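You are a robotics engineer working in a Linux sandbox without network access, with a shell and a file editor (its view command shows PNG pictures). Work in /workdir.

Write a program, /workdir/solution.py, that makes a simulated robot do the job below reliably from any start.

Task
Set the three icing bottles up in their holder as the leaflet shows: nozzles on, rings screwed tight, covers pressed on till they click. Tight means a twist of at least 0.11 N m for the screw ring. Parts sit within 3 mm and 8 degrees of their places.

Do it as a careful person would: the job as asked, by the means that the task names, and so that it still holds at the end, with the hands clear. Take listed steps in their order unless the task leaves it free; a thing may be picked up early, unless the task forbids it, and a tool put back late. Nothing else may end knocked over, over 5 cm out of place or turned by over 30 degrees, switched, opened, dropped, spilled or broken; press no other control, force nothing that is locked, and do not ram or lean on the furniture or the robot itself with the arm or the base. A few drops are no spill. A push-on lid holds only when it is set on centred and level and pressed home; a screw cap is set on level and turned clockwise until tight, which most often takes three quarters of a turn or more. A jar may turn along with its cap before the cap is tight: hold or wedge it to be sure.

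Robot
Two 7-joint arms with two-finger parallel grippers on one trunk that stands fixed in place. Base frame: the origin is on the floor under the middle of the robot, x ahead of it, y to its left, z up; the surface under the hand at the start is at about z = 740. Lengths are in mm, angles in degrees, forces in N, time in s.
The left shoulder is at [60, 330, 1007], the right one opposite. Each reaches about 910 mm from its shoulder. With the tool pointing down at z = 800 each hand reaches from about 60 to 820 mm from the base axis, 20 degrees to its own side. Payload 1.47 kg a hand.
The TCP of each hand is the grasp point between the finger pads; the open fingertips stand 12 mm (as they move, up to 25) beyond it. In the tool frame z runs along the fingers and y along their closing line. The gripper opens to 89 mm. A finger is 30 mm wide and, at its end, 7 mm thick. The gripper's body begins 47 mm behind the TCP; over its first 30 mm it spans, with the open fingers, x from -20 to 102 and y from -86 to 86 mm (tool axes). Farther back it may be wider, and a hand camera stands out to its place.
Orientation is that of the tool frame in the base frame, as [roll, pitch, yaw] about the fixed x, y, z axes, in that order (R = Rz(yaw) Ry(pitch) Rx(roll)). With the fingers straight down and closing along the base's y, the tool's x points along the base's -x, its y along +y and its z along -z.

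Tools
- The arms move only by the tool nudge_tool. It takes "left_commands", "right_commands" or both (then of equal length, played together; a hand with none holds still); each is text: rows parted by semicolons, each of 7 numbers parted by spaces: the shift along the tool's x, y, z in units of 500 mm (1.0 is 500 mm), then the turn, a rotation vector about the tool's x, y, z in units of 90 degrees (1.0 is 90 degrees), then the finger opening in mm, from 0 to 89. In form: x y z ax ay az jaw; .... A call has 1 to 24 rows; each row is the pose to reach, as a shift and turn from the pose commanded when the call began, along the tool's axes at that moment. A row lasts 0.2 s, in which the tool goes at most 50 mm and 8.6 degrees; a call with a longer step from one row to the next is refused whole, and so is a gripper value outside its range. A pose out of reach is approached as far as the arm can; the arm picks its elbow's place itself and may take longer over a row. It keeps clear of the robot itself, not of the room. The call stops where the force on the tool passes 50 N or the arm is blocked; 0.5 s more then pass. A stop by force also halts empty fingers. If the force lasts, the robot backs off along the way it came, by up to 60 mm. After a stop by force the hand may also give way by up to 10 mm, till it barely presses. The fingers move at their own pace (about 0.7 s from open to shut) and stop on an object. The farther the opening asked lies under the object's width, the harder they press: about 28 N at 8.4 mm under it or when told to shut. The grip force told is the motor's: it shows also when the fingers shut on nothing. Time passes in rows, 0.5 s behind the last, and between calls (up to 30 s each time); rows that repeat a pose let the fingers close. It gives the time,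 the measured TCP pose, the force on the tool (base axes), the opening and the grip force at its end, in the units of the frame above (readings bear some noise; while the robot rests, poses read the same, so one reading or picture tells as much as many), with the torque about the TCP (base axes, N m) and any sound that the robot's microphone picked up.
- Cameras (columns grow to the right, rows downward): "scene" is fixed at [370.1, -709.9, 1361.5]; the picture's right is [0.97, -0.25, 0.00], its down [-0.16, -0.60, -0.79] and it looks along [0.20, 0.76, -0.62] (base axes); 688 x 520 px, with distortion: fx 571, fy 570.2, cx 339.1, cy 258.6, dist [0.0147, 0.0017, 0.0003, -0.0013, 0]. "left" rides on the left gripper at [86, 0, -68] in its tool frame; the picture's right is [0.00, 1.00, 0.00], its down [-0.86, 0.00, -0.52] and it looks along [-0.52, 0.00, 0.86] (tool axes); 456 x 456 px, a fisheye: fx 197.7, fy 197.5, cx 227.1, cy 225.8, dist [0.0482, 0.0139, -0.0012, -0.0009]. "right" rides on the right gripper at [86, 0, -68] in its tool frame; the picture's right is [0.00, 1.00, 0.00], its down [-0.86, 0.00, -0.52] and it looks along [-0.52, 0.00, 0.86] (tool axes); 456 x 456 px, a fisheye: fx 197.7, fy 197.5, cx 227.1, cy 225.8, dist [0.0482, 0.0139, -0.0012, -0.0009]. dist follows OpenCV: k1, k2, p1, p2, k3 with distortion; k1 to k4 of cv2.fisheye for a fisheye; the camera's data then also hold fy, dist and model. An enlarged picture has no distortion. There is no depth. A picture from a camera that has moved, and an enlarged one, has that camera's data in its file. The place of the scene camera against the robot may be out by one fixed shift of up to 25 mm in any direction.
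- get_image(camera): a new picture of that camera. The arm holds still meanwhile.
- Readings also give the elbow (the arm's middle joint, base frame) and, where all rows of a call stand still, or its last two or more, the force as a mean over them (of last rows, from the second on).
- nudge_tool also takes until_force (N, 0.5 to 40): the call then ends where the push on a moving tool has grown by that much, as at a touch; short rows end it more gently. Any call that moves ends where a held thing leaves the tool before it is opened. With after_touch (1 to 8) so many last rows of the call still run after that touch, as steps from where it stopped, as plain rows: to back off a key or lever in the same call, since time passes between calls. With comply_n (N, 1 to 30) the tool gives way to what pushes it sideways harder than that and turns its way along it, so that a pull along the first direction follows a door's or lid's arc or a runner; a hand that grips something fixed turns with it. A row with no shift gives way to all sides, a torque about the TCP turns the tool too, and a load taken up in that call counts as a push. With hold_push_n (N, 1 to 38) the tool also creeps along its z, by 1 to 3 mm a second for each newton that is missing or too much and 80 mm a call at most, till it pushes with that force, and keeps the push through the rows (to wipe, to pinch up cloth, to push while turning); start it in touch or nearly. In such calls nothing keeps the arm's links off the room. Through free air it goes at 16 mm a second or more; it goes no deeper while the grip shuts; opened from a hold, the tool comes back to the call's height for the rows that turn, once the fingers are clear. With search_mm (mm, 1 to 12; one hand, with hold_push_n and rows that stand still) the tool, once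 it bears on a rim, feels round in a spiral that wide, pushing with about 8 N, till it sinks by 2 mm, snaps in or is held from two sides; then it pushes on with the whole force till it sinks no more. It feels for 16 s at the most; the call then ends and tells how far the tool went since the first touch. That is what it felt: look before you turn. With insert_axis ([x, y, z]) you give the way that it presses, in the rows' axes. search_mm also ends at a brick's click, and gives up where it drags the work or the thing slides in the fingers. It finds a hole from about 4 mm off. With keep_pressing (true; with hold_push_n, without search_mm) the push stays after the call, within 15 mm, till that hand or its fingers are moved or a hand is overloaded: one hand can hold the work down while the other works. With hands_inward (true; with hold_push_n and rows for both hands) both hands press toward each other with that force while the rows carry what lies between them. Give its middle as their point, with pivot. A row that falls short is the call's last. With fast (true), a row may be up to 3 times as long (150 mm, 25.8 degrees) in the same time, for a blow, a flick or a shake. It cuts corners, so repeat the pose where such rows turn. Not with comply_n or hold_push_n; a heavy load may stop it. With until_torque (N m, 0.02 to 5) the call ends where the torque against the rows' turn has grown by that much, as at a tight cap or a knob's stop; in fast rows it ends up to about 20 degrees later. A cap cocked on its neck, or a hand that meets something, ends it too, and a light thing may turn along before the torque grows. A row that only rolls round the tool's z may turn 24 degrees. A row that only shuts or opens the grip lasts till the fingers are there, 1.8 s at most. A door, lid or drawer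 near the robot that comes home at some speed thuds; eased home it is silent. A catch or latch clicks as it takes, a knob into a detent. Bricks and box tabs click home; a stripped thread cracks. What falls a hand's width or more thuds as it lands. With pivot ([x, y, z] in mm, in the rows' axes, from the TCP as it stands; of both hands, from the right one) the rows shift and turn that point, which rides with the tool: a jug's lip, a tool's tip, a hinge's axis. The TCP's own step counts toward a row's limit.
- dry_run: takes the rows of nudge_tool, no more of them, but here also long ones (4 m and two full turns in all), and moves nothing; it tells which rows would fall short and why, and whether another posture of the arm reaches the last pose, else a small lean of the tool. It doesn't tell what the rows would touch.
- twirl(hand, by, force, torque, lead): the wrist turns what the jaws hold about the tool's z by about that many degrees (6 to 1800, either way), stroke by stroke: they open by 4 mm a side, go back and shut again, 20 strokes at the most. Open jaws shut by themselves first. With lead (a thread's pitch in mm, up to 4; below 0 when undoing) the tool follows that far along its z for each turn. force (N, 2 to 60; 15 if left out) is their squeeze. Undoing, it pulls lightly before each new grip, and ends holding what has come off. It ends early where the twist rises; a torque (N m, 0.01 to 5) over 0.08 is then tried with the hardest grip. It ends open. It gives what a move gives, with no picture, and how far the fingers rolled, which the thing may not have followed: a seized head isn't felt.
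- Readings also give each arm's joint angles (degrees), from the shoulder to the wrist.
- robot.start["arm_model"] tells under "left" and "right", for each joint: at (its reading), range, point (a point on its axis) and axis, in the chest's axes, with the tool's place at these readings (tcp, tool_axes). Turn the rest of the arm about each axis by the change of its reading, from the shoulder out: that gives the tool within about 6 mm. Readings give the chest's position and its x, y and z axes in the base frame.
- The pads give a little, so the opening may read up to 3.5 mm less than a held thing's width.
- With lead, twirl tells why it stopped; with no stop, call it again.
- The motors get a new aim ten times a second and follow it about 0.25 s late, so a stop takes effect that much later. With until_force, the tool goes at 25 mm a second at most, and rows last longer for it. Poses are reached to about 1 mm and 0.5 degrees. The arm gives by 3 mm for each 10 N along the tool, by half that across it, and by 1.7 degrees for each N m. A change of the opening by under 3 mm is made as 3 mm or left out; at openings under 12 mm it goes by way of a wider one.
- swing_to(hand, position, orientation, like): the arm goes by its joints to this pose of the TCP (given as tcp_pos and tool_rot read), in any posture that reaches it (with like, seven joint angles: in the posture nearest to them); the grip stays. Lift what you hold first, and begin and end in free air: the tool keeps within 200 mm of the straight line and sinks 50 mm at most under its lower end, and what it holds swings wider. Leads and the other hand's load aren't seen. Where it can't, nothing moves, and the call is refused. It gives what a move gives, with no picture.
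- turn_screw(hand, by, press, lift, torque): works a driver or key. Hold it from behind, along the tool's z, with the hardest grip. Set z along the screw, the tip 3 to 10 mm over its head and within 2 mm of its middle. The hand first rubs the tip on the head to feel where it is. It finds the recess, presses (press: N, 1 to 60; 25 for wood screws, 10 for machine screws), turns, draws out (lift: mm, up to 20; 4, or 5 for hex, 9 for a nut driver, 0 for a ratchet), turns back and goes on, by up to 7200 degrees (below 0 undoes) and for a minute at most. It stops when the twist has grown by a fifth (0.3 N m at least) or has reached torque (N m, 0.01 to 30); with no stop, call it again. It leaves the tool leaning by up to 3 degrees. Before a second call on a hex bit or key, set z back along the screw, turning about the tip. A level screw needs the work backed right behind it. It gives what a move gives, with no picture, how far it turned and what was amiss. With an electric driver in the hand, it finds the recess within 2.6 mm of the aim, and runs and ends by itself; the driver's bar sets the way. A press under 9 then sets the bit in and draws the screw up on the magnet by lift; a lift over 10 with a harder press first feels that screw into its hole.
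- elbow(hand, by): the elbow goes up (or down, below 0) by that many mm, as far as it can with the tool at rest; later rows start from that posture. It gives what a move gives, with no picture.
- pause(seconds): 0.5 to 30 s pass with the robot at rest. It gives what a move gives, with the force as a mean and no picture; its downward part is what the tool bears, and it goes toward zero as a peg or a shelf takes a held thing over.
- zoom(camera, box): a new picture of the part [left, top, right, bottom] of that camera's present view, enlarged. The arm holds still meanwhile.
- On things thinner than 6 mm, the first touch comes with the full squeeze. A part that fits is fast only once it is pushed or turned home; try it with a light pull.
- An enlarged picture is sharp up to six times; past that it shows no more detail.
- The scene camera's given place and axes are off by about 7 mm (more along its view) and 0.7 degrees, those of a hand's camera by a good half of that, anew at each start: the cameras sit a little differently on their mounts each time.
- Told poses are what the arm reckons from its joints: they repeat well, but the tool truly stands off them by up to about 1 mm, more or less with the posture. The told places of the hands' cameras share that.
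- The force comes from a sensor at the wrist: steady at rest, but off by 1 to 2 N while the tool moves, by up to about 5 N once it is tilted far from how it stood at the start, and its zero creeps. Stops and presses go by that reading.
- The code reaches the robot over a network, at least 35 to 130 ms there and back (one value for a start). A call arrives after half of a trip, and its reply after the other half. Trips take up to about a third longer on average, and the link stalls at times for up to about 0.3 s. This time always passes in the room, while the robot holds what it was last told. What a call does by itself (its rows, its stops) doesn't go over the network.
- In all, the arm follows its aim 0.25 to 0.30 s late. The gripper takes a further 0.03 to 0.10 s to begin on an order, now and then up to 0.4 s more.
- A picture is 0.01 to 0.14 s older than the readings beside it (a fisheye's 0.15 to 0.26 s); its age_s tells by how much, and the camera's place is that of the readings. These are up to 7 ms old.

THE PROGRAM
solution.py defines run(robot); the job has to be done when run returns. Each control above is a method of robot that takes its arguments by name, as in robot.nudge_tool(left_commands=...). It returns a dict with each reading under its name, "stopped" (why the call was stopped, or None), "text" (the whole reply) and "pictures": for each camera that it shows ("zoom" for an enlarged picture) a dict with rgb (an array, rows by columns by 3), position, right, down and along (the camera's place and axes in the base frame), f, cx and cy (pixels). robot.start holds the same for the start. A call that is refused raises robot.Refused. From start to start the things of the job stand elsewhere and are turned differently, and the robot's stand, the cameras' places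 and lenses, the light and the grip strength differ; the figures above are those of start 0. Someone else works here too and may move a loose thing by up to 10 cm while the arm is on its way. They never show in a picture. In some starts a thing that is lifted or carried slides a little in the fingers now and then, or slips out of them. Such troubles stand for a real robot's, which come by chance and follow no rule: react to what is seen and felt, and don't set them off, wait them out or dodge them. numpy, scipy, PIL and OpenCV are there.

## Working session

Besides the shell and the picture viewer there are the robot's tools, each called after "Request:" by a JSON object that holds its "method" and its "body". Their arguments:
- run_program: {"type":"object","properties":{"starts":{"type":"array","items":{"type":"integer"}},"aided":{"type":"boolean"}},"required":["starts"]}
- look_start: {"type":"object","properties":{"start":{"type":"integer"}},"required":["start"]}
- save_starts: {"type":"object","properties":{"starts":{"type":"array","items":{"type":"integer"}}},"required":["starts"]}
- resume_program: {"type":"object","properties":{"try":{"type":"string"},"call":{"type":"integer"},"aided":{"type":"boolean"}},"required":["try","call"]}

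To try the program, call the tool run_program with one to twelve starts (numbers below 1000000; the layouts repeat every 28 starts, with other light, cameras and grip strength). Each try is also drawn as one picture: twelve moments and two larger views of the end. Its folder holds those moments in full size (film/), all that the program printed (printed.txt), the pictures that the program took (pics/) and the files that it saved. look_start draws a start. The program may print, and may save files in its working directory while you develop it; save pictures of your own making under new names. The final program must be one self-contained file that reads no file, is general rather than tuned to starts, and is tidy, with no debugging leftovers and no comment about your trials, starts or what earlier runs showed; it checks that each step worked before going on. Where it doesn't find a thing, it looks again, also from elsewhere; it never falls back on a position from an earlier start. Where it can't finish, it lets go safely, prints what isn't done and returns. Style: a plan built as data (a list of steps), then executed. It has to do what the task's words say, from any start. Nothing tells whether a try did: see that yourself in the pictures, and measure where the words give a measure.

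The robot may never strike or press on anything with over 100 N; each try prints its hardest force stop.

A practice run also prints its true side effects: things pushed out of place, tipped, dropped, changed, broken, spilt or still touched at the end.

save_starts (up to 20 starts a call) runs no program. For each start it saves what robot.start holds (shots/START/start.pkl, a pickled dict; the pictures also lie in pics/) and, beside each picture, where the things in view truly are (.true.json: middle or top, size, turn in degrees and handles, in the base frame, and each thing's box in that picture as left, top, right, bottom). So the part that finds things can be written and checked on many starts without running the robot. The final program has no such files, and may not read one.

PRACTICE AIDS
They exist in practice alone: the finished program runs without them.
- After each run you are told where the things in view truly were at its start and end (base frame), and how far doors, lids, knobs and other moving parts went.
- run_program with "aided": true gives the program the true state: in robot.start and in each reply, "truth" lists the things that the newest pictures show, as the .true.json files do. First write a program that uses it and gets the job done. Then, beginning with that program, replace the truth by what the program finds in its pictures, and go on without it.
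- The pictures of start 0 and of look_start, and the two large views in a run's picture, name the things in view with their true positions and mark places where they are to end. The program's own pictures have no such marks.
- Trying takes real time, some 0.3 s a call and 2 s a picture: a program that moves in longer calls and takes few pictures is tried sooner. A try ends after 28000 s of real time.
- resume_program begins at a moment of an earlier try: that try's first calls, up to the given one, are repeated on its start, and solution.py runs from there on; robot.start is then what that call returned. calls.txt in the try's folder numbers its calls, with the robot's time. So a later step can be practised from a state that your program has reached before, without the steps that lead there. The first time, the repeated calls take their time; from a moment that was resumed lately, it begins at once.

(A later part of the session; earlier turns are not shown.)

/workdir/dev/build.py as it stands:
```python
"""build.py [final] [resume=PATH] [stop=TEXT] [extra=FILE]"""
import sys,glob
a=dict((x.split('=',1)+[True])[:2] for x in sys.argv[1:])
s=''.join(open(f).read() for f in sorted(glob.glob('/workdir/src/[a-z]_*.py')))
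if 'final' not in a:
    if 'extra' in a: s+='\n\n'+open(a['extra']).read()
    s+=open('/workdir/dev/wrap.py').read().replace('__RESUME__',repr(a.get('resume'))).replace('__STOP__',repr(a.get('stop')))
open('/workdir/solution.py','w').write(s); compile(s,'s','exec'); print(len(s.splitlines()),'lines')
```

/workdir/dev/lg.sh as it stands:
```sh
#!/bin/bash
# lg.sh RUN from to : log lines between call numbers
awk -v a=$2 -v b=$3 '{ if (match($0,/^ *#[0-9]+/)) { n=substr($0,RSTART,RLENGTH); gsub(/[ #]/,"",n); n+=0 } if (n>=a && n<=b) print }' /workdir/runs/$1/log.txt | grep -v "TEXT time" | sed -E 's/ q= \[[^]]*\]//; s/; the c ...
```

```bash
cd /workdir && dev/lg.sh 030_start112 262 312 230 | cut -c1-250
```

```text
    #262 406.3 nudge r n=1 d=[1.1,-0.9,1.9] a=[-0.1,0.2,0.0] j=0  p= [585.1,-32.5,850.6] [179.8,0.0,-170.1] F= [-3.1,-0.5,14.5] T= [-0.15,0.21,-0.05] w= 37.7 26.8  
    #263 410.9 nudge r n=14 d=[0.0,0.0,0.0] a=[0.0,0.0,-40.0] j=0 {'until_torque': 0.25} p= [584.6,-31.7,848.8] [179.4,0.1,-129.8] F= [-2.0,2.6,12.4] T= [-0.06,0.19,0.13] w= 37.7 27.9  
    #264 411.7 nudge r n=1 d=[-0.0,0.5,-7.5] a=[0.0,0.0,-0.0] j=0  p= [584.0,-32.7,849.0] [179.4,0.2,-130.1] F= [0.9,2.7,2.2] T= [0.15,0.04,-0.01] w= 37.7 27.4  
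    #265 412.7 nudge r n=1 d=[-0.0,-0.0,0.0] a=[0.0,0.0,-0.0] j=52  p= [583.1,-35.3,846.9] [179.6,-0.2,-130.1] F= [0.7,-0.1,0.2] T= [0.01,0.09,-0.02] w= 51.9 0.1  
  -> stroke(blue ring,15) torque 0.157
  #266 414.2 nudge r n=4 d=[0.4,0.8,-119.8] a=[0.0,-0.0,0.0] j=52  p= [583.0,-34.6,967.0] [179.6,-0.2,-130.1] F= [0.7,0.0,0.0] T= [-0.01,0.09,-0.02] w= 51.9 0.1  
  -> sweep(blue ring) right cost=7 lean=0 angle=320
  reach(blue ring,34.3) 
    #267 421.4 swing r to=[583.2,-33.8,966.5] like=[29,26,0,82,0,72,-160]  p= [583.1,-34.6,966.4] [-179.9,-0.2,-169.8] F= [0.6,-0.1,0.1] T= [0.01,0.08,-0.03] w= 51.9 0.0  
    #268 422.8 nudge r n=3 d=[-0.4,0.9,55.8] a=[-0.1,-0.2,0.2] j=34  p= [583.8,-33.8,910.6] [-180.0,0.2,-170.1] F= [0.5,-0.1,0.2] T= [0.01,0.07,-0.02] w= 33.9 0.2  
    #269 look r r=43 px=0.19 age=0.17
    -> refind(blue ring) like=0.62 moved=[0.5,0.0,0.0] err=[-0.3,-0.8,-1.0] ttilt=0
    #270 423.8 nudge r n=1 d=[0.1,0.0,-0.0] a=[-0.0,0.2,-0.1] j=34  p= [583.8,-33.8,910.6] [-180.0,0.2,-170.1] F= [0.6,0.0,0.1] T= [-0.01,0.08,-0.03] w= 33.9 0.1  
    #271 426.4 nudge r n=10 d=[0.2,0.0,43.2] a=[-0.0,0.2,-0.1] j=34 {'until_force': 6} p= [583.1,-33.1,867.9] [179.9,-0.1,-170.0] F= [0.6,-0.2,0.3] T= [0.04,0.07,-0.02] w= 33.9 0.2  
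  -> reach(blue ring,34.3) high by 0.5
    #272 427.4 nudge r n=1 d=[0.0,0.0,0.0] a=[0.0,-0.0,0.0] j=0  p= [583.1,-32.9,868.4] [179.9,0.0,-170.0] F= [0.4,0.2,1.5] T= [-0.01,0.06,-0.02] w= 27.5 27.7  
    #273 428.2 nudge r n=1 d=[0.0,0.0,10.0] a=[0.0,-0.0,0.0] j=0  p= [584.5,-32.4,868.3] [179.9,0.2,-170.1] F= [-4.4,-2.2,16.1] T= [-0.14,0.26,-0.06] w= 27.5 27.9  
    #274 428.9 nudge r n=1 d=[2.1,-0.4,10.0] a=[-0.0,0.2,-0.1] j=0  p= [584.4,-32.6,868.2] [179.7,0.7,-170.1] F= [-6.1,-4.2,28.6] T= [-0.18,0.35,-0.05] w= 27.5 27.9  
    #275 429.7 nudge r n=1 d=[2.3,-0.5,5.2] a=[0.2,0.7,-0.1] j=0  p= [584.6,-32.6,868.1] [179.6,0.1,-170.0] F= [-5.4,-4.4,34.7] T= [-0.19,0.25,-0.13] w= 27.5 27.9  
    #276 431.0 nudge r n=2 d=[0.0,-0.0,0.0] a=[0.0,0.0,30.0] j=0 {'until_torque': 0.25} p= [584.5,-33.3,868.3] [179.8,-0.4,163.1] F= [-0.6,-0.6,3.1] T= [-0.09,0.16,-0.04] w= 27.5 28.0 STOP row 2 (right hand): the torque grew by th
    #277 432.6 nudge r n=1 d=[0.1,-0.1,-1.9] a=[0.0,0.0,-0.0] j=0  p= [584.5,-32.0,869.8] [179.8,-0.3,163.2] F= [0.0,-1.1,-1.7] T= [-0.11,0.13,-0.02] w= 27.5 28.0  
    #278 434.3 nudge r n=1 d=[0.0,0.0,0.0] a=[0.0,-0.0,-0.0] j=34  p= [584.3,-32.2,869.6] [179.8,-0.3,163.2] F= [0.6,-0.3,0.2] T= [0.03,0.07,-0.02] w= 34.5 0.0  
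  -> stroke(blue ring,37,30) torque 0.144
  #279 435.3 nudge r n=2 d=[0.0,0.0,0.0] a=[0.0,-0.0,-26.8] j=34  p= [584.2,-31.6,870.0] [179.4,-0.2,-170.0] F= [0.2,-0.2,0.1] T= [0.02,0.03,-0.03] w= 34.5 0.0  
  #280 436.1 nudge r n=1 d=[1.3,-1.3,2.1] a=[0.5,-0.1,-0.0] j=34  p= [583.5,-33.2,867.6] [-179.9,0.0,-170.2] F= [0.9,-0.2,0.7] T= [0.04,0.08,-0.03] w= 34.5 0.1  
    #281 437.1 nudge r n=1 d=[0.0,-0.0,0.0] a=[0.0,-0.0,-0.0] j=0  p= [583.5,-32.7,868.7] [179.9,0.0,-170.1] F= [0.2,0.8,1.7] T= [0.09,0.06,-0.02] w= 27.3 27.9  
    #282 437.9 nudge r n=1 d=[0.0,0.1,10.0] a=[-0.0,-0.0,-0.0] j=0  p= [584.6,-32.2,868.6] [-180.0,0.3,-170.2] F= [-4.5,-1.4,16.5] T= [-0.09,0.23,-0.09] w= 27.3 28.1  
    #283 438.7 nudge r n=1 d=[1.9,-0.4,10.0] a=[-0.1,0.3,-0.1] j=0  p= [584.8,-31.9,868.6] [180.0,0.7,-170.3] F= [-6.9,-3.6,29.2] T= [-0.21,0.35,-0.08] w= 27.3 28.3  
    #284 439.5 nudge r n=1 d=[2.4,-0.8,4.9] a=[-0.1,0.7,-0.2] j=0  p= [584.7,-32.6,868.4] [179.5,0.3,-170.1] F= [-6.6,-3.6,34.7] T= [-0.24,0.24,-0.13] w= 27.3 28.4  
    #285 440.8 nudge r n=2 d=[0.0,0.0,0.0] a=[-0.0,0.0,30.0] j=0 {'until_torque': 0.25} p= [584.1,-32.8,868.4] [179.8,-0.2,161.4] F= [-1.0,-0.5,3.4] T= [-0.1,0.17,-0.07] w= 27.3 28.9 STOP row 2 (right hand): the torque grew by the
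    #286 442.4 nudge r n=1 d=[0.2,-0.1,-2.0] a=[-0.0,-0.0,0.0] j=0  p= [584.1,-31.7,869.5] [179.8,-0.2,161.6] F= [0.0,-1.2,-1.5] T= [-0.08,0.1,-0.03] w= 27.3 28.1  
    #287 444.6 nudge r n=1 d=[-0.0,-0.0,-0.0] a=[-0.0,-0.0,-0.0] j=34  p= [584.2,-31.5,869.5] [179.6,-0.1,161.6] F= [0.6,-0.2,0.1] T= [0.02,0.07,-0.02] w= 34.5 0.1  
  -> stroke(blue ring,37,30) torque 0.146
  #288 445.6 nudge r n=2 d=[-0.0,0.0,0.0] a=[0.0,0.0,-28.4] j=34  p= [583.9,-31.3,869.6] [179.6,0.0,-169.9] F= [0.5,0.0,0.2] T= [-0.01,0.07,-0.02] w= 34.5 0.1  
  #289 446.4 nudge r n=1 d=[1.1,-1.6,1.7] a=[0.3,0.1,0.1] j=34  p= [583.3,-33.5,868.1] [179.6,0.0,-170.2] F= [0.7,-0.1,0.2] T= [0.0,0.09,-0.02] w= 34.5 0.1  
    #290 447.4 nudge r n=1 d=[-0.0,-0.0,0.0] a=[-0.0,-0.0,-0.0] j=0  p= [583.3,-33.3,868.6] [179.6,0.0,-170.2] F= [0.3,0.2,1.3] T= [-0.02,0.09,-0.02] w= 27.5 27.3  
    #291 448.2 nudge r n=1 d=[0.0,-0.0,10.0] a=[-0.0,-0.0,-0.0] j=0  p= [584.3,-32.4,868.8] [179.8,0.2,-170.3] F= [-3.9,-1.8,15.1] T= [-0.22,0.28,-0.08] w= 27.5 27.7  
    #292 449.0 nudge r n=1 d=[1.7,-0.9,10.0] a=[-0.2,0.2,-0.1] j=0  p= [584.3,-32.2,868.7] [179.7,0.7,-170.4] F= [-6.1,-2.8,27.4] T= [-0.32,0.32,-0.1] w= 27.5 27.9  
    #293 449.8 nudge r n=1 d=[2.1,-1.1,6.0] a=[-0.1,0.7,-0.2] j=0  p= [584.5,-32.3,868.6] [179.4,0.4,-170.1] F= [-7.5,-3.4,35.0] T= [-0.36,0.25,-0.16] w= 27.5 27.8  
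    #294 451.1 nudge r n=2 d=[0.0,-0.0,0.0] a=[-0.0,-0.0,30.0] j=0 {'until_torque': 0.25} p= [583.8,-32.1,868.5] [179.6,-0.2,161.7] F= [-1.1,-0.2,3.1] T= [-0.03,0.14,-0.02] w= 27.5 27.7 STOP row 2 (right hand): the torque grew by 
    #295 452.7 nudge r n=1 d=[0.2,-0.1,-1.9] a=[0.0,0.0,-0.0] j=0  p= [583.8,-31.9,869.7] [179.7,-0.1,161.7] F= [0.0,-0.8,-1.2] T= [-0.04,0.13,-0.03] w= 27.5 27.8  
    #296 454.4 nudge r n=1 d=[0.0,0.0,0.0] a=[-0.0,0.0,-0.0] j=34  p= [584.2,-31.6,869.3] [179.7,-0.1,161.7] F= [0.3,-0.3,0.2] T= [0.02,0.04,-0.02] w= 34.5 0.1  
  -> stroke(blue ring,37,30) torque 0.119
  #297 455.4 nudge r n=2 d=[0.0,-0.0,0.0] a=[-0.0,0.0,-28.3] j=34  p= [584.2,-32.0,869.3] [179.7,0.0,-169.9] F= [0.5,-0.1,0.1] T= [-0.01,0.06,-0.02] w= 34.5 0.1  
  #298 456.2 nudge r n=1 d=[1.3,-0.9,1.4] a=[0.2,0.1,0.1] j=34  p= [583.1,-32.7,868.2] [179.7,0.0,-170.0] F= [0.5,-0.1,0.2] T= [0.0,0.07,-0.02] w= 34.5 0.0  
    #299 457.2 nudge r n=1 d=[0.0,0.0,0.0] a=[-0.0,0.0,-0.0] j=0  p= [583.2,-32.5,868.5] [179.7,0.0,-170.0] F= [0.5,0.0,0.9] T= [-0.02,0.04,-0.02] w= 27.5 27.8  
    #300 458.0 nudge r n=1 d=[0.0,-0.0,10.0] a=[-0.0,0.0,-0.0] j=0  p= [583.7,-32.3,868.4] [179.7,0.3,-170.0] F= [-3.5,-1.5,14.1] T= [-0.16,0.16,-0.03] w= 27.5 27.8  
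    #301 458.8 nudge r n=1 d=[1.1,-0.3,10.0] a=[0.0,0.3,0.0] j=0  p= [584.1,-31.5,868.5] [179.8,0.6,-170.0] F= [-8.1,-4.8,28.3] T= [-0.36,0.3,-0.05] w= 27.5 27.9  
    #302 459.6 nudge r n=1 d=[2.2,-1.2,5.4] a=[-0.1,0.6,0.0] j=0  p= [584.3,-31.7,868.4] [179.5,0.4,-170.0] F= [-7.3,-3.4,34.1] T= [-0.38,0.21,-0.05] w= 27.5 27.9  
    #303 460.4 nudge r n=1 d=[2.2,-0.8,1.8] a=[0.2,0.4,0.0] j=0  p= [583.2,-32.0,868.1] [179.5,0.6,-170.0] F= [-4.8,-2.1,34.6] T= [-0.21,0.23,-0.04] w= 27.5 27.9  
    #304 461.2 nudge r n=1 d=[0.8,-0.6,1.5] a=[0.2,0.6,0.0] j=0  p= [583.5,-31.9,868.0] [179.6,0.0,-170.0] F= [-4.1,-1.8,37.1] T= [-0.23,0.07,-0.03] w= 27.5 28.1  
    #305 462.5 nudge r n=2 d=[0.0,0.0,0.0] a=[-0.0,0.0,30.0] j=0 {'until_torque': 0.25} p= [583.5,-32.4,868.2] [179.9,-0.3,161.8] F= [-1.1,-0.6,1.9] T= [-0.11,0.14,-0.05] w= 27.5 28.0 STOP row 2 (right hand): the torque grew by th
    #306 463.4 nudge r n=1 d=[0.0,0.0,-0.0] a=[-0.0,0.0,0.0] j=34  p= [584.1,-31.0,867.8] [179.9,-0.2,161.8] F= [0.4,0.3,1.7] T= [-0.03,0.04,-0.02] w= 34.5 0.0  
  -> stroke(blue ring,37,30) torque 0.249
  #307 464.8 nudge r n=3 d=[0.3,0.2,-98.8] a=[-0.0,0.0,0.0] j=34  p= [584.3,-31.7,966.7] [179.8,-0.2,161.8] F= [0.1,-0.1,0.5] T= [-0.01,0.0,-0.02] w= 34.5 0.1  
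== mount(green ring) [call 307,t=465]
  -> route(green ring) right cost=5 lean=0 direct=True
  take(green ring) 
    reach(green ring,52.0) 
      #308 468.6 swing r to=[430.1,-217.0,966.5] like=[17,-16,0,133,0,62,-43]  p= [429.7,-216.7,966.0] [179.9,-0.1,59.9] F= [0.4,0.0,0.2] T= [-0.01,0.04,-0.01] w= 34.5 0.0  
      #309 look r r=150 px=0.74 age=0.172
      -> refind(green ring) like=0.47 moved=[-0.6,-0.6,0.0] err=[-0.5,-1.6,-0.5] ttilt=0
      -> refind(green cover) like=0.5 moved=[0.3,-1.2,0.0] err=[-0.4,-1.9,-0.6] ttilt=96
      #310 470.4 nudge r n=5 d=[-1.2,-0.1,167.5] a=[0.1,-0.1,-0.1] j=52  p= [429.5,-217.5,799.0] [-179.8,0.2,60.0] F= [0.2,0.2,-0.1] T= [-0.04,0.01,-0.02] w= 51.6 0.0  
      #311 look r r=43 px=0.19 age=0.16
      -> refind(green ring) like=0.59 moved=[-1.4,0.8,0.0] err=[-1.9,-0.8,-0.5] ttilt=0
      #312 471.4 nudge r n=1 d=[-0.1,-1.6,0.5] a=[-0.2,0.2,-0.0] j=52  p= [428.3,-217.0,798.9] [-179.9,0.1,60.0] F= [0.3,0.1,0.2] T= [-0.03,0.02,-0.02] w= 51.6 0.0  
```

```bash
cd /workdir && dev/lg.sh 030_start110 52 63 230 | cut -c1-230; echo ......; dev/lg.sh 030_start110 455 480 230 | cut -c1-230
```

```text
    #52 look l r=76 px=0.39 age=0.197
  -> take(blue bottle) err=[-0.5,0.4,0.0] ttilt=0 tilt=0.1 corr=[0.4,-0.4,1.8]
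  insert() 
    carry(35.0) 
      -> low_way(blue bottle) [854,881,881,936,936,911]
      #53 81.0 nudge l n=1 d=[9.4,-0.1,-43.4] a=[-0.0,-0.0,-0.0] j=0  p= [527.3,206.7,853.1] [-179.9,-12.2,-75.3] F= [-0.4,-0.1,-0.9] T= [0.04,-0.07,0.0] w= 43.7 27.5  
      #54 84.9 nudge l n=16 d=[168.9,-171.2,3.6] a=[12.8,-0.1,-58.7] j=0  p= [736.2,89.9,887.4] [-179.7,-12.7,-15.5] F= [0.6,0.0,-0.8] T= [0.01,0.09,-0.04] w= 43.7 27.7  
      -> arm_clear(blue bottle) True
      #55 85.8 nudge l n=1 d=[-9.2,0.7,35.4] a=[-0.0,-0.4,-0.3] j=0  p= [736.1,89.2,853.9] [180.0,-12.4,-15.0] F= [-0.2,0.2,0.2] T= [-0.01,-0.02,-0.02] w= 43.7 27.6  
    #56 look l r=70 px=0.31 age=0.204
    -> refit_held() sup=0.60 moved=[-3.4,1.7,-5.4] tool=[-4.6,-0.8,4.5] turn=[0.0,-0.2,0.0] err=[-1.1,0.6,-1.3] ttilt=0
    -> refind(wooden holder) like=0.46 moved=[-1.8,1.1,0.0] err=[-2.9,1.6,0.0] ttilt=0
      #57 87.2 nudge l n=1 d=[0.7,0.0,-2.2] a=[0.2,0.1,0.0] j=0  p= [734.6,89.4,852.4] [-179.9,-12.1,-15.0] F= [0.0,0.0,-1.5] T= [0.01,0.01,-0.02] w= 43.7 28.0  
      #58 90.9 nudge l n=15 d=[-5.7,-0.1,34.7] a=[0.1,0.4,0.0] j=0 {'until_force': 4} p= [735.6,89.5,817.0] [-179.7,-12.5,-15.0] F= [-0.1,-0.1,-1.2] T= [0.03,0.01,-0.02] w= 43.7 27.7  
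    -> lower(35.0) gap -4.2
    -> settle(-4.237353289262501) False
    #59 92.5 nudge l n=1 d=[8.5,-0.2,-38.3] a=[-0.0,-0.0,-0.0] j=0  p= [736.6,89.0,854.6] [-179.7,-12.5,-15.0] F= [-0.3,0.1,-1.2] T= [0.0,-0.03,-0.01] w= 43.7 27.8  
    #60 look l r=70 px=0.32 age=0.225
    -> refit_held() sup=0.60 moved=[2.9,-1.3,4.7] tool=[3.7,0.3,-4.0] turn=[-0.1,0.4,-0.0] err=[-0.9,0.4,-1.0] ttilt=0
    -> refind(wooden holder) like=0.71 moved=[2.0,-0.8,0.0] err=[-0.8,0.8,0.0] ttilt=0
      #61 94.7 nudge l n=1 d=[-1.5,-0.1,2.8] a=[0.0,-0.4,0.0] j=0  p= [735.4,88.7,853.3] [-179.4,-11.8,-15.1] F= [-0.1,0.0,-1.2] T= [0.01,-0.01,-0.01] w= 43.7 27.5  
      #62 99.0 nudge l n=17 d=[-8.1,-0.2,39.9] a=[-0.3,0.3,-0.1] j=0 {'until_force': 4} p= [736.6,89.7,815.7] [-179.9,-12.1,-15.0] F= [-0.6,0.3,0.5] T= [0.01,-0.06,-0.02] w= 43.7 27.9 STOP row 17 (left hand): touch; the  
    -> lower(35.0) gap -0.9
    -> settle(-0.8770423751791441) True
    release() 
      #63 100.1 nudge l n=1 d=[-0.0,0.0,0.0] a=[0.0,-0.0,-0.0] j=58  p= [736.6,89.7,815.7] [-179.9,-12.1,-15.0] F= [-0.5,0.2,0.3] T= [-0.02,-0.06,-0.02] w= 58.0 0.1  
......
    #455 702.7 nudge l n=13 d=[1.9,-3.6,1.4] a=[-52.4,0.1,73.2] j=0 {'until_torque': 0.25} p= [819.2,97.9,860.9] [179.7,-36.1,-59.3] F= [-0.7,-0.9,14.3] T= [0.1,-0.16,0.06] w= 38.0 27.9  
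    #456 703.5 nudge l n=1 d=[5.3,0.1,-7.2] a=[0.0,0.0,-0.0] j=0  p= [818.1,98.1,861.0] [179.6,-35.8,-59.4] F= [1.3,-0.7,4.6] T= [0.0,-0.35,0.03] w= 38.0 27.2  
    #457 704.4 nudge l n=1 d=[2.4,-1.0,-1.9] a=[0.2,0.3,-0.1] j=0  p= [818.9,98.7,861.1] [179.2,-35.8,-59.1] F= [-0.4,-0.3,3.5] T= [0.11,-0.11,0.05] w= 38.0 28.5  
    #458 705.4 nudge l n=1 d=[2.0,0.2,-1.3] a=[0.4,0.3,0.2] j=0  p= [818.4,98.2,861.1] [179.6,-35.7,-59.3] F= [0.6,0.6,0.5] T= [0.2,-0.17,0.07] w= 38.0 27.9  
    #459 706.4 nudge l n=1 d=[0.0,0.0,-0.0] a=[-0.0,0.0,0.0] j=52  p= [818.4,96.9,860.8] [179.3,-36.1,-59.1] F= [-0.3,-0.4,0.3] T= [0.07,-0.05,0.05] w= 51.5 0.0  
  -> stroke(green ring,15) torque 0.012
  #460 709.8 nudge l n=13 d=[2.4,1.9,1.8] a=[52.9,0.9,-72.5] j=52  p= [817.6,93.8,861.1] [179.6,-36.1,30.5] F= [-0.4,0.0,-0.3] T= [0.05,-0.05,-0.07] w= 51.5 0.2  
  #461 710.7 nudge l n=1 d=[0.4,0.5,-0.3] a=[0.2,-1.2,0.2] j=52  p= [818.5,93.0,861.8] [179.8,-34.8,30.2] F= [-0.5,-0.4,0.1] T= [0.08,-0.05,-0.04] w= 51.5 0.0  
    #462 712.0 nudge l n=1 d=[0.0,0.0,0.0] a=[-0.0,-0.0,0.0] j=0  p= [818.8,94.1,861.7] [179.7,-34.8,30.3] F= [-0.2,-0.1,0.2] T= [0.01,-0.03,-0.06] w= 38.0 28.2  
    #463 712.8 nudge l n=1 d=[-5.2,-0.1,7.5] a=[-0.0,-0.0,0.0] j=0  p= [819.5,93.5,861.5] [179.5,-35.1,30.4] F= [-2.9,0.8,9.0] T= [0.07,0.16,-0.04] w= 38.0 28.2  
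    #464 713.7 nudge l n=1 d=[-2.5,-1.2,2.7] a=[0.1,-0.3,0.1] j=0  p= [819.2,93.7,861.5] [179.3,-35.3,30.5] F= [-0.8,0.7,12.3] T= [0.1,0.18,-0.02] w= 38.0 28.4  
    #465 714.6 nudge l n=1 d=[-1.1,-0.7,1.2] a=[0.3,-0.5,0.2] j=0  p= [819.8,93.6,861.5] [179.7,-34.9,30.1] F= [-1.5,-0.1,12.8] T= [0.03,-0.12,-0.03] w= 38.0 28.2  
    #466 717.9 nudge l n=13 d=[-0.0,-2.1,-0.0] a=[-51.5,-0.4,73.8] j=0 {'until_torque': 0.25} p= [818.9,96.3,860.5] [179.4,-35.3,-59.3] F= [2.2,-2.1,13.2] T= [0.11,-0.17,0.09] w= 38.0 28.1  
    #467 718.7 nudge l n=1 d=[5.0,-0.1,-6.5] a=[0.0,-0.0,0.0] j=0  p= [818.6,96.5,860.5] [179.2,-34.8,-59.3] F= [2.3,-1.1,4.8] T= [0.09,-0.2,0.04] w= 38.0 27.7  
    #468 719.6 nudge l n=1 d=[2.2,-0.3,-2.2] a=[0.2,0.5,0.0] j=0  p= [818.4,96.7,860.6] [179.2,-35.0,-59.2] F= [2.5,-0.5,2.2] T= [0.13,-0.23,0.04] w= 38.0 27.6  
    #469 720.6 nudge l n=1 d=[0.0,0.0,0.0] a=[-0.0,0.0,0.0] j=52  p= [816.5,96.3,858.6] [178.7,-34.8,-58.9] F= [-0.1,0.0,0.3] T= [0.04,-0.02,0.02] w= 52.0 0.1  
  -> stroke(green ring,15) torque 0.070
  #470 722.1 nudge l n=4 d=[64.2,2.1,-92.3] a=[-0.0,-0.0,0.0] j=52  p= [816.4,96.1,971.3] [179.0,-34.8,-59.1] F= [-0.4,-0.3,0.1] T= [0.03,-0.06,0.05] w= 52.0 0.0  
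  -> sweep(green ring) left cost=11 lean=35 angle=90
  reach(green ring,34.3) 
    #471 725.6 swing l to=[816.9,93.2,970.7] like=[25,67,-2,22,-27,71,59]  p= [816.3,92.9,970.4] [180.0,-35.0,29.9] F= [-0.2,-0.1,-0.2] T= [0.06,-0.03,-0.05] w= 52.0 0.1  
    #472 726.8 nudge l n=3 d=[-33.8,0.0,49.5] a=[0.1,-0.0,-0.1] j=34  p= [816.8,93.7,910.3] [-180.0,-35.1,30.0] F= [0.0,-0.3,0.4] T= [0.06,0.03,-0.02] w= 34.1 0.1  
    #473 look l r=43 px=0.19 age=0.208
    -> refind(green ring) like=0.53 moved=[-0.8,0.5,0.0] err=[-1.7,-0.4,-7.0] ttilt=0
    #474 728.0 nudge l n=1 d=[-0.4,-0.4,-0.5] a=[-0.0,-0.1,0.0] j=34  p= [816.7,93.6,910.3] [-180.0,-35.1,29.9] F= [-0.1,-0.3,0.4] T= [0.06,0.03,-0.03] w= 34.1 0.1  
    #475 730.4 nudge l n=9 d=[-22.6,-0.4,31.4] a=[0.1,-0.1,-0.1] j=34 {'until_force': 6} p= [816.0,93.3,876.7] [179.9,-35.3,30.0] F= [-1.4,-0.1,4.2] T= [0.07,0.01,-0.03] w= 34.1 0.0  
  -> reach(green ring,34.3) high by 5.1
  TROUBLE in screw(green ring) the green ring stands too high 
== take_stock() [call 475,t=730]
  let_go() 
  survey() 
    #476 731.9 nudge l n=3 d=[54.3,0.1,-76.7] a=[0.0,0.0,0.0] j=34  p= [816.1,93.5,966.3] [179.8,-34.8,30.4] F= [-0.3,0.0,0.3] T= [0.03,-0.01,-0.06] w= 34.1 0.0  
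    #477 736.7 swing l to=[398.1,230.5,1030.0] like=[16,-25,0,130,0,74,-144]  p= [398.3,230.1,1029.6] [180.0,-0.1,-159.9] F= [-0.2,-0.2,-0.1] T= [0.05,-0.04,0.0] w= 34.1 0.1  
    #478 look l r=175 px=0.97 age=0.227
    #479 look l r=175 px=0.85 age=0.22
    #480 look l r=140 px=0.77 age=0.226
```

```bash
cd /workdir && python3 dev/build.py final && python3 dev/lint.py | grep -v "unused local"; awk 'length>120{print FILENAME": "FNR}' solution.py; grep -n "open(\|pickle\|truth\|print(\|import " solution.py; grep -n "#" solution.py; python3 -m pyflakes solution.py 2>&1 | head
```

```text
1763 lines
unused def run
unused global run
7:from collections import Counter
8:from contextlib import suppress
9:from dataclasses import dataclass, field, replace
10:from functools import cached_property
11:from itertools import islice, product
13:import cv2
14:import numpy as np
15:from scipy import ndimage
16:from scipy.spatial.transform import Rotation
1752:            print(f"{label}: {trouble}")
1763:    print("Not done: " + ", ".join(map(str, undone())) if undone() else "All done.")
30:# ---------------------------------------------------------------- poses
91:# ---------------------------------------------------------------- shapes
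334:# ---------------------------------------------------------------- pictures
595:# ---------------------------------------------------------------- finding things on the table
682:# ---------------------------------------------------------------- arms
741:# ---------------------------------------------------------------- choosing grips and ways
1059:# ---------------------------------------------------------------- the robot
1062:GIVE = 0.62  # mm that the aim of a pressing arm goes on for each newton
1063:MOST_STRAIN = 32.0  # mm that it may go on in all before the arm counts as blocked
1200:# ---------------------------------------------------------------- the job
1203:# Heights over a bottle's base: where a part comes to rest, and where it hovers, clear of what it goes
1204:# onto. Then how far fastening draws it down.
1208:# For the survey: the x, heading and lean of the hand, and the x that it looks at.
1210:# For screwing: the hold, the push that keeps the bottle from turning, the longest stroke, the whole
1211:# turn allowed, and the torque that ends the stage. Tight is 0.11 N m.
1256:    # ---- moving about
1328:    # ---- looking
1486:    # ---- handling
1650:    # ---- the actions of the plan
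1707:# ---------------------------------------------------------------- the plan
python3.13: No module named pyflakes
```

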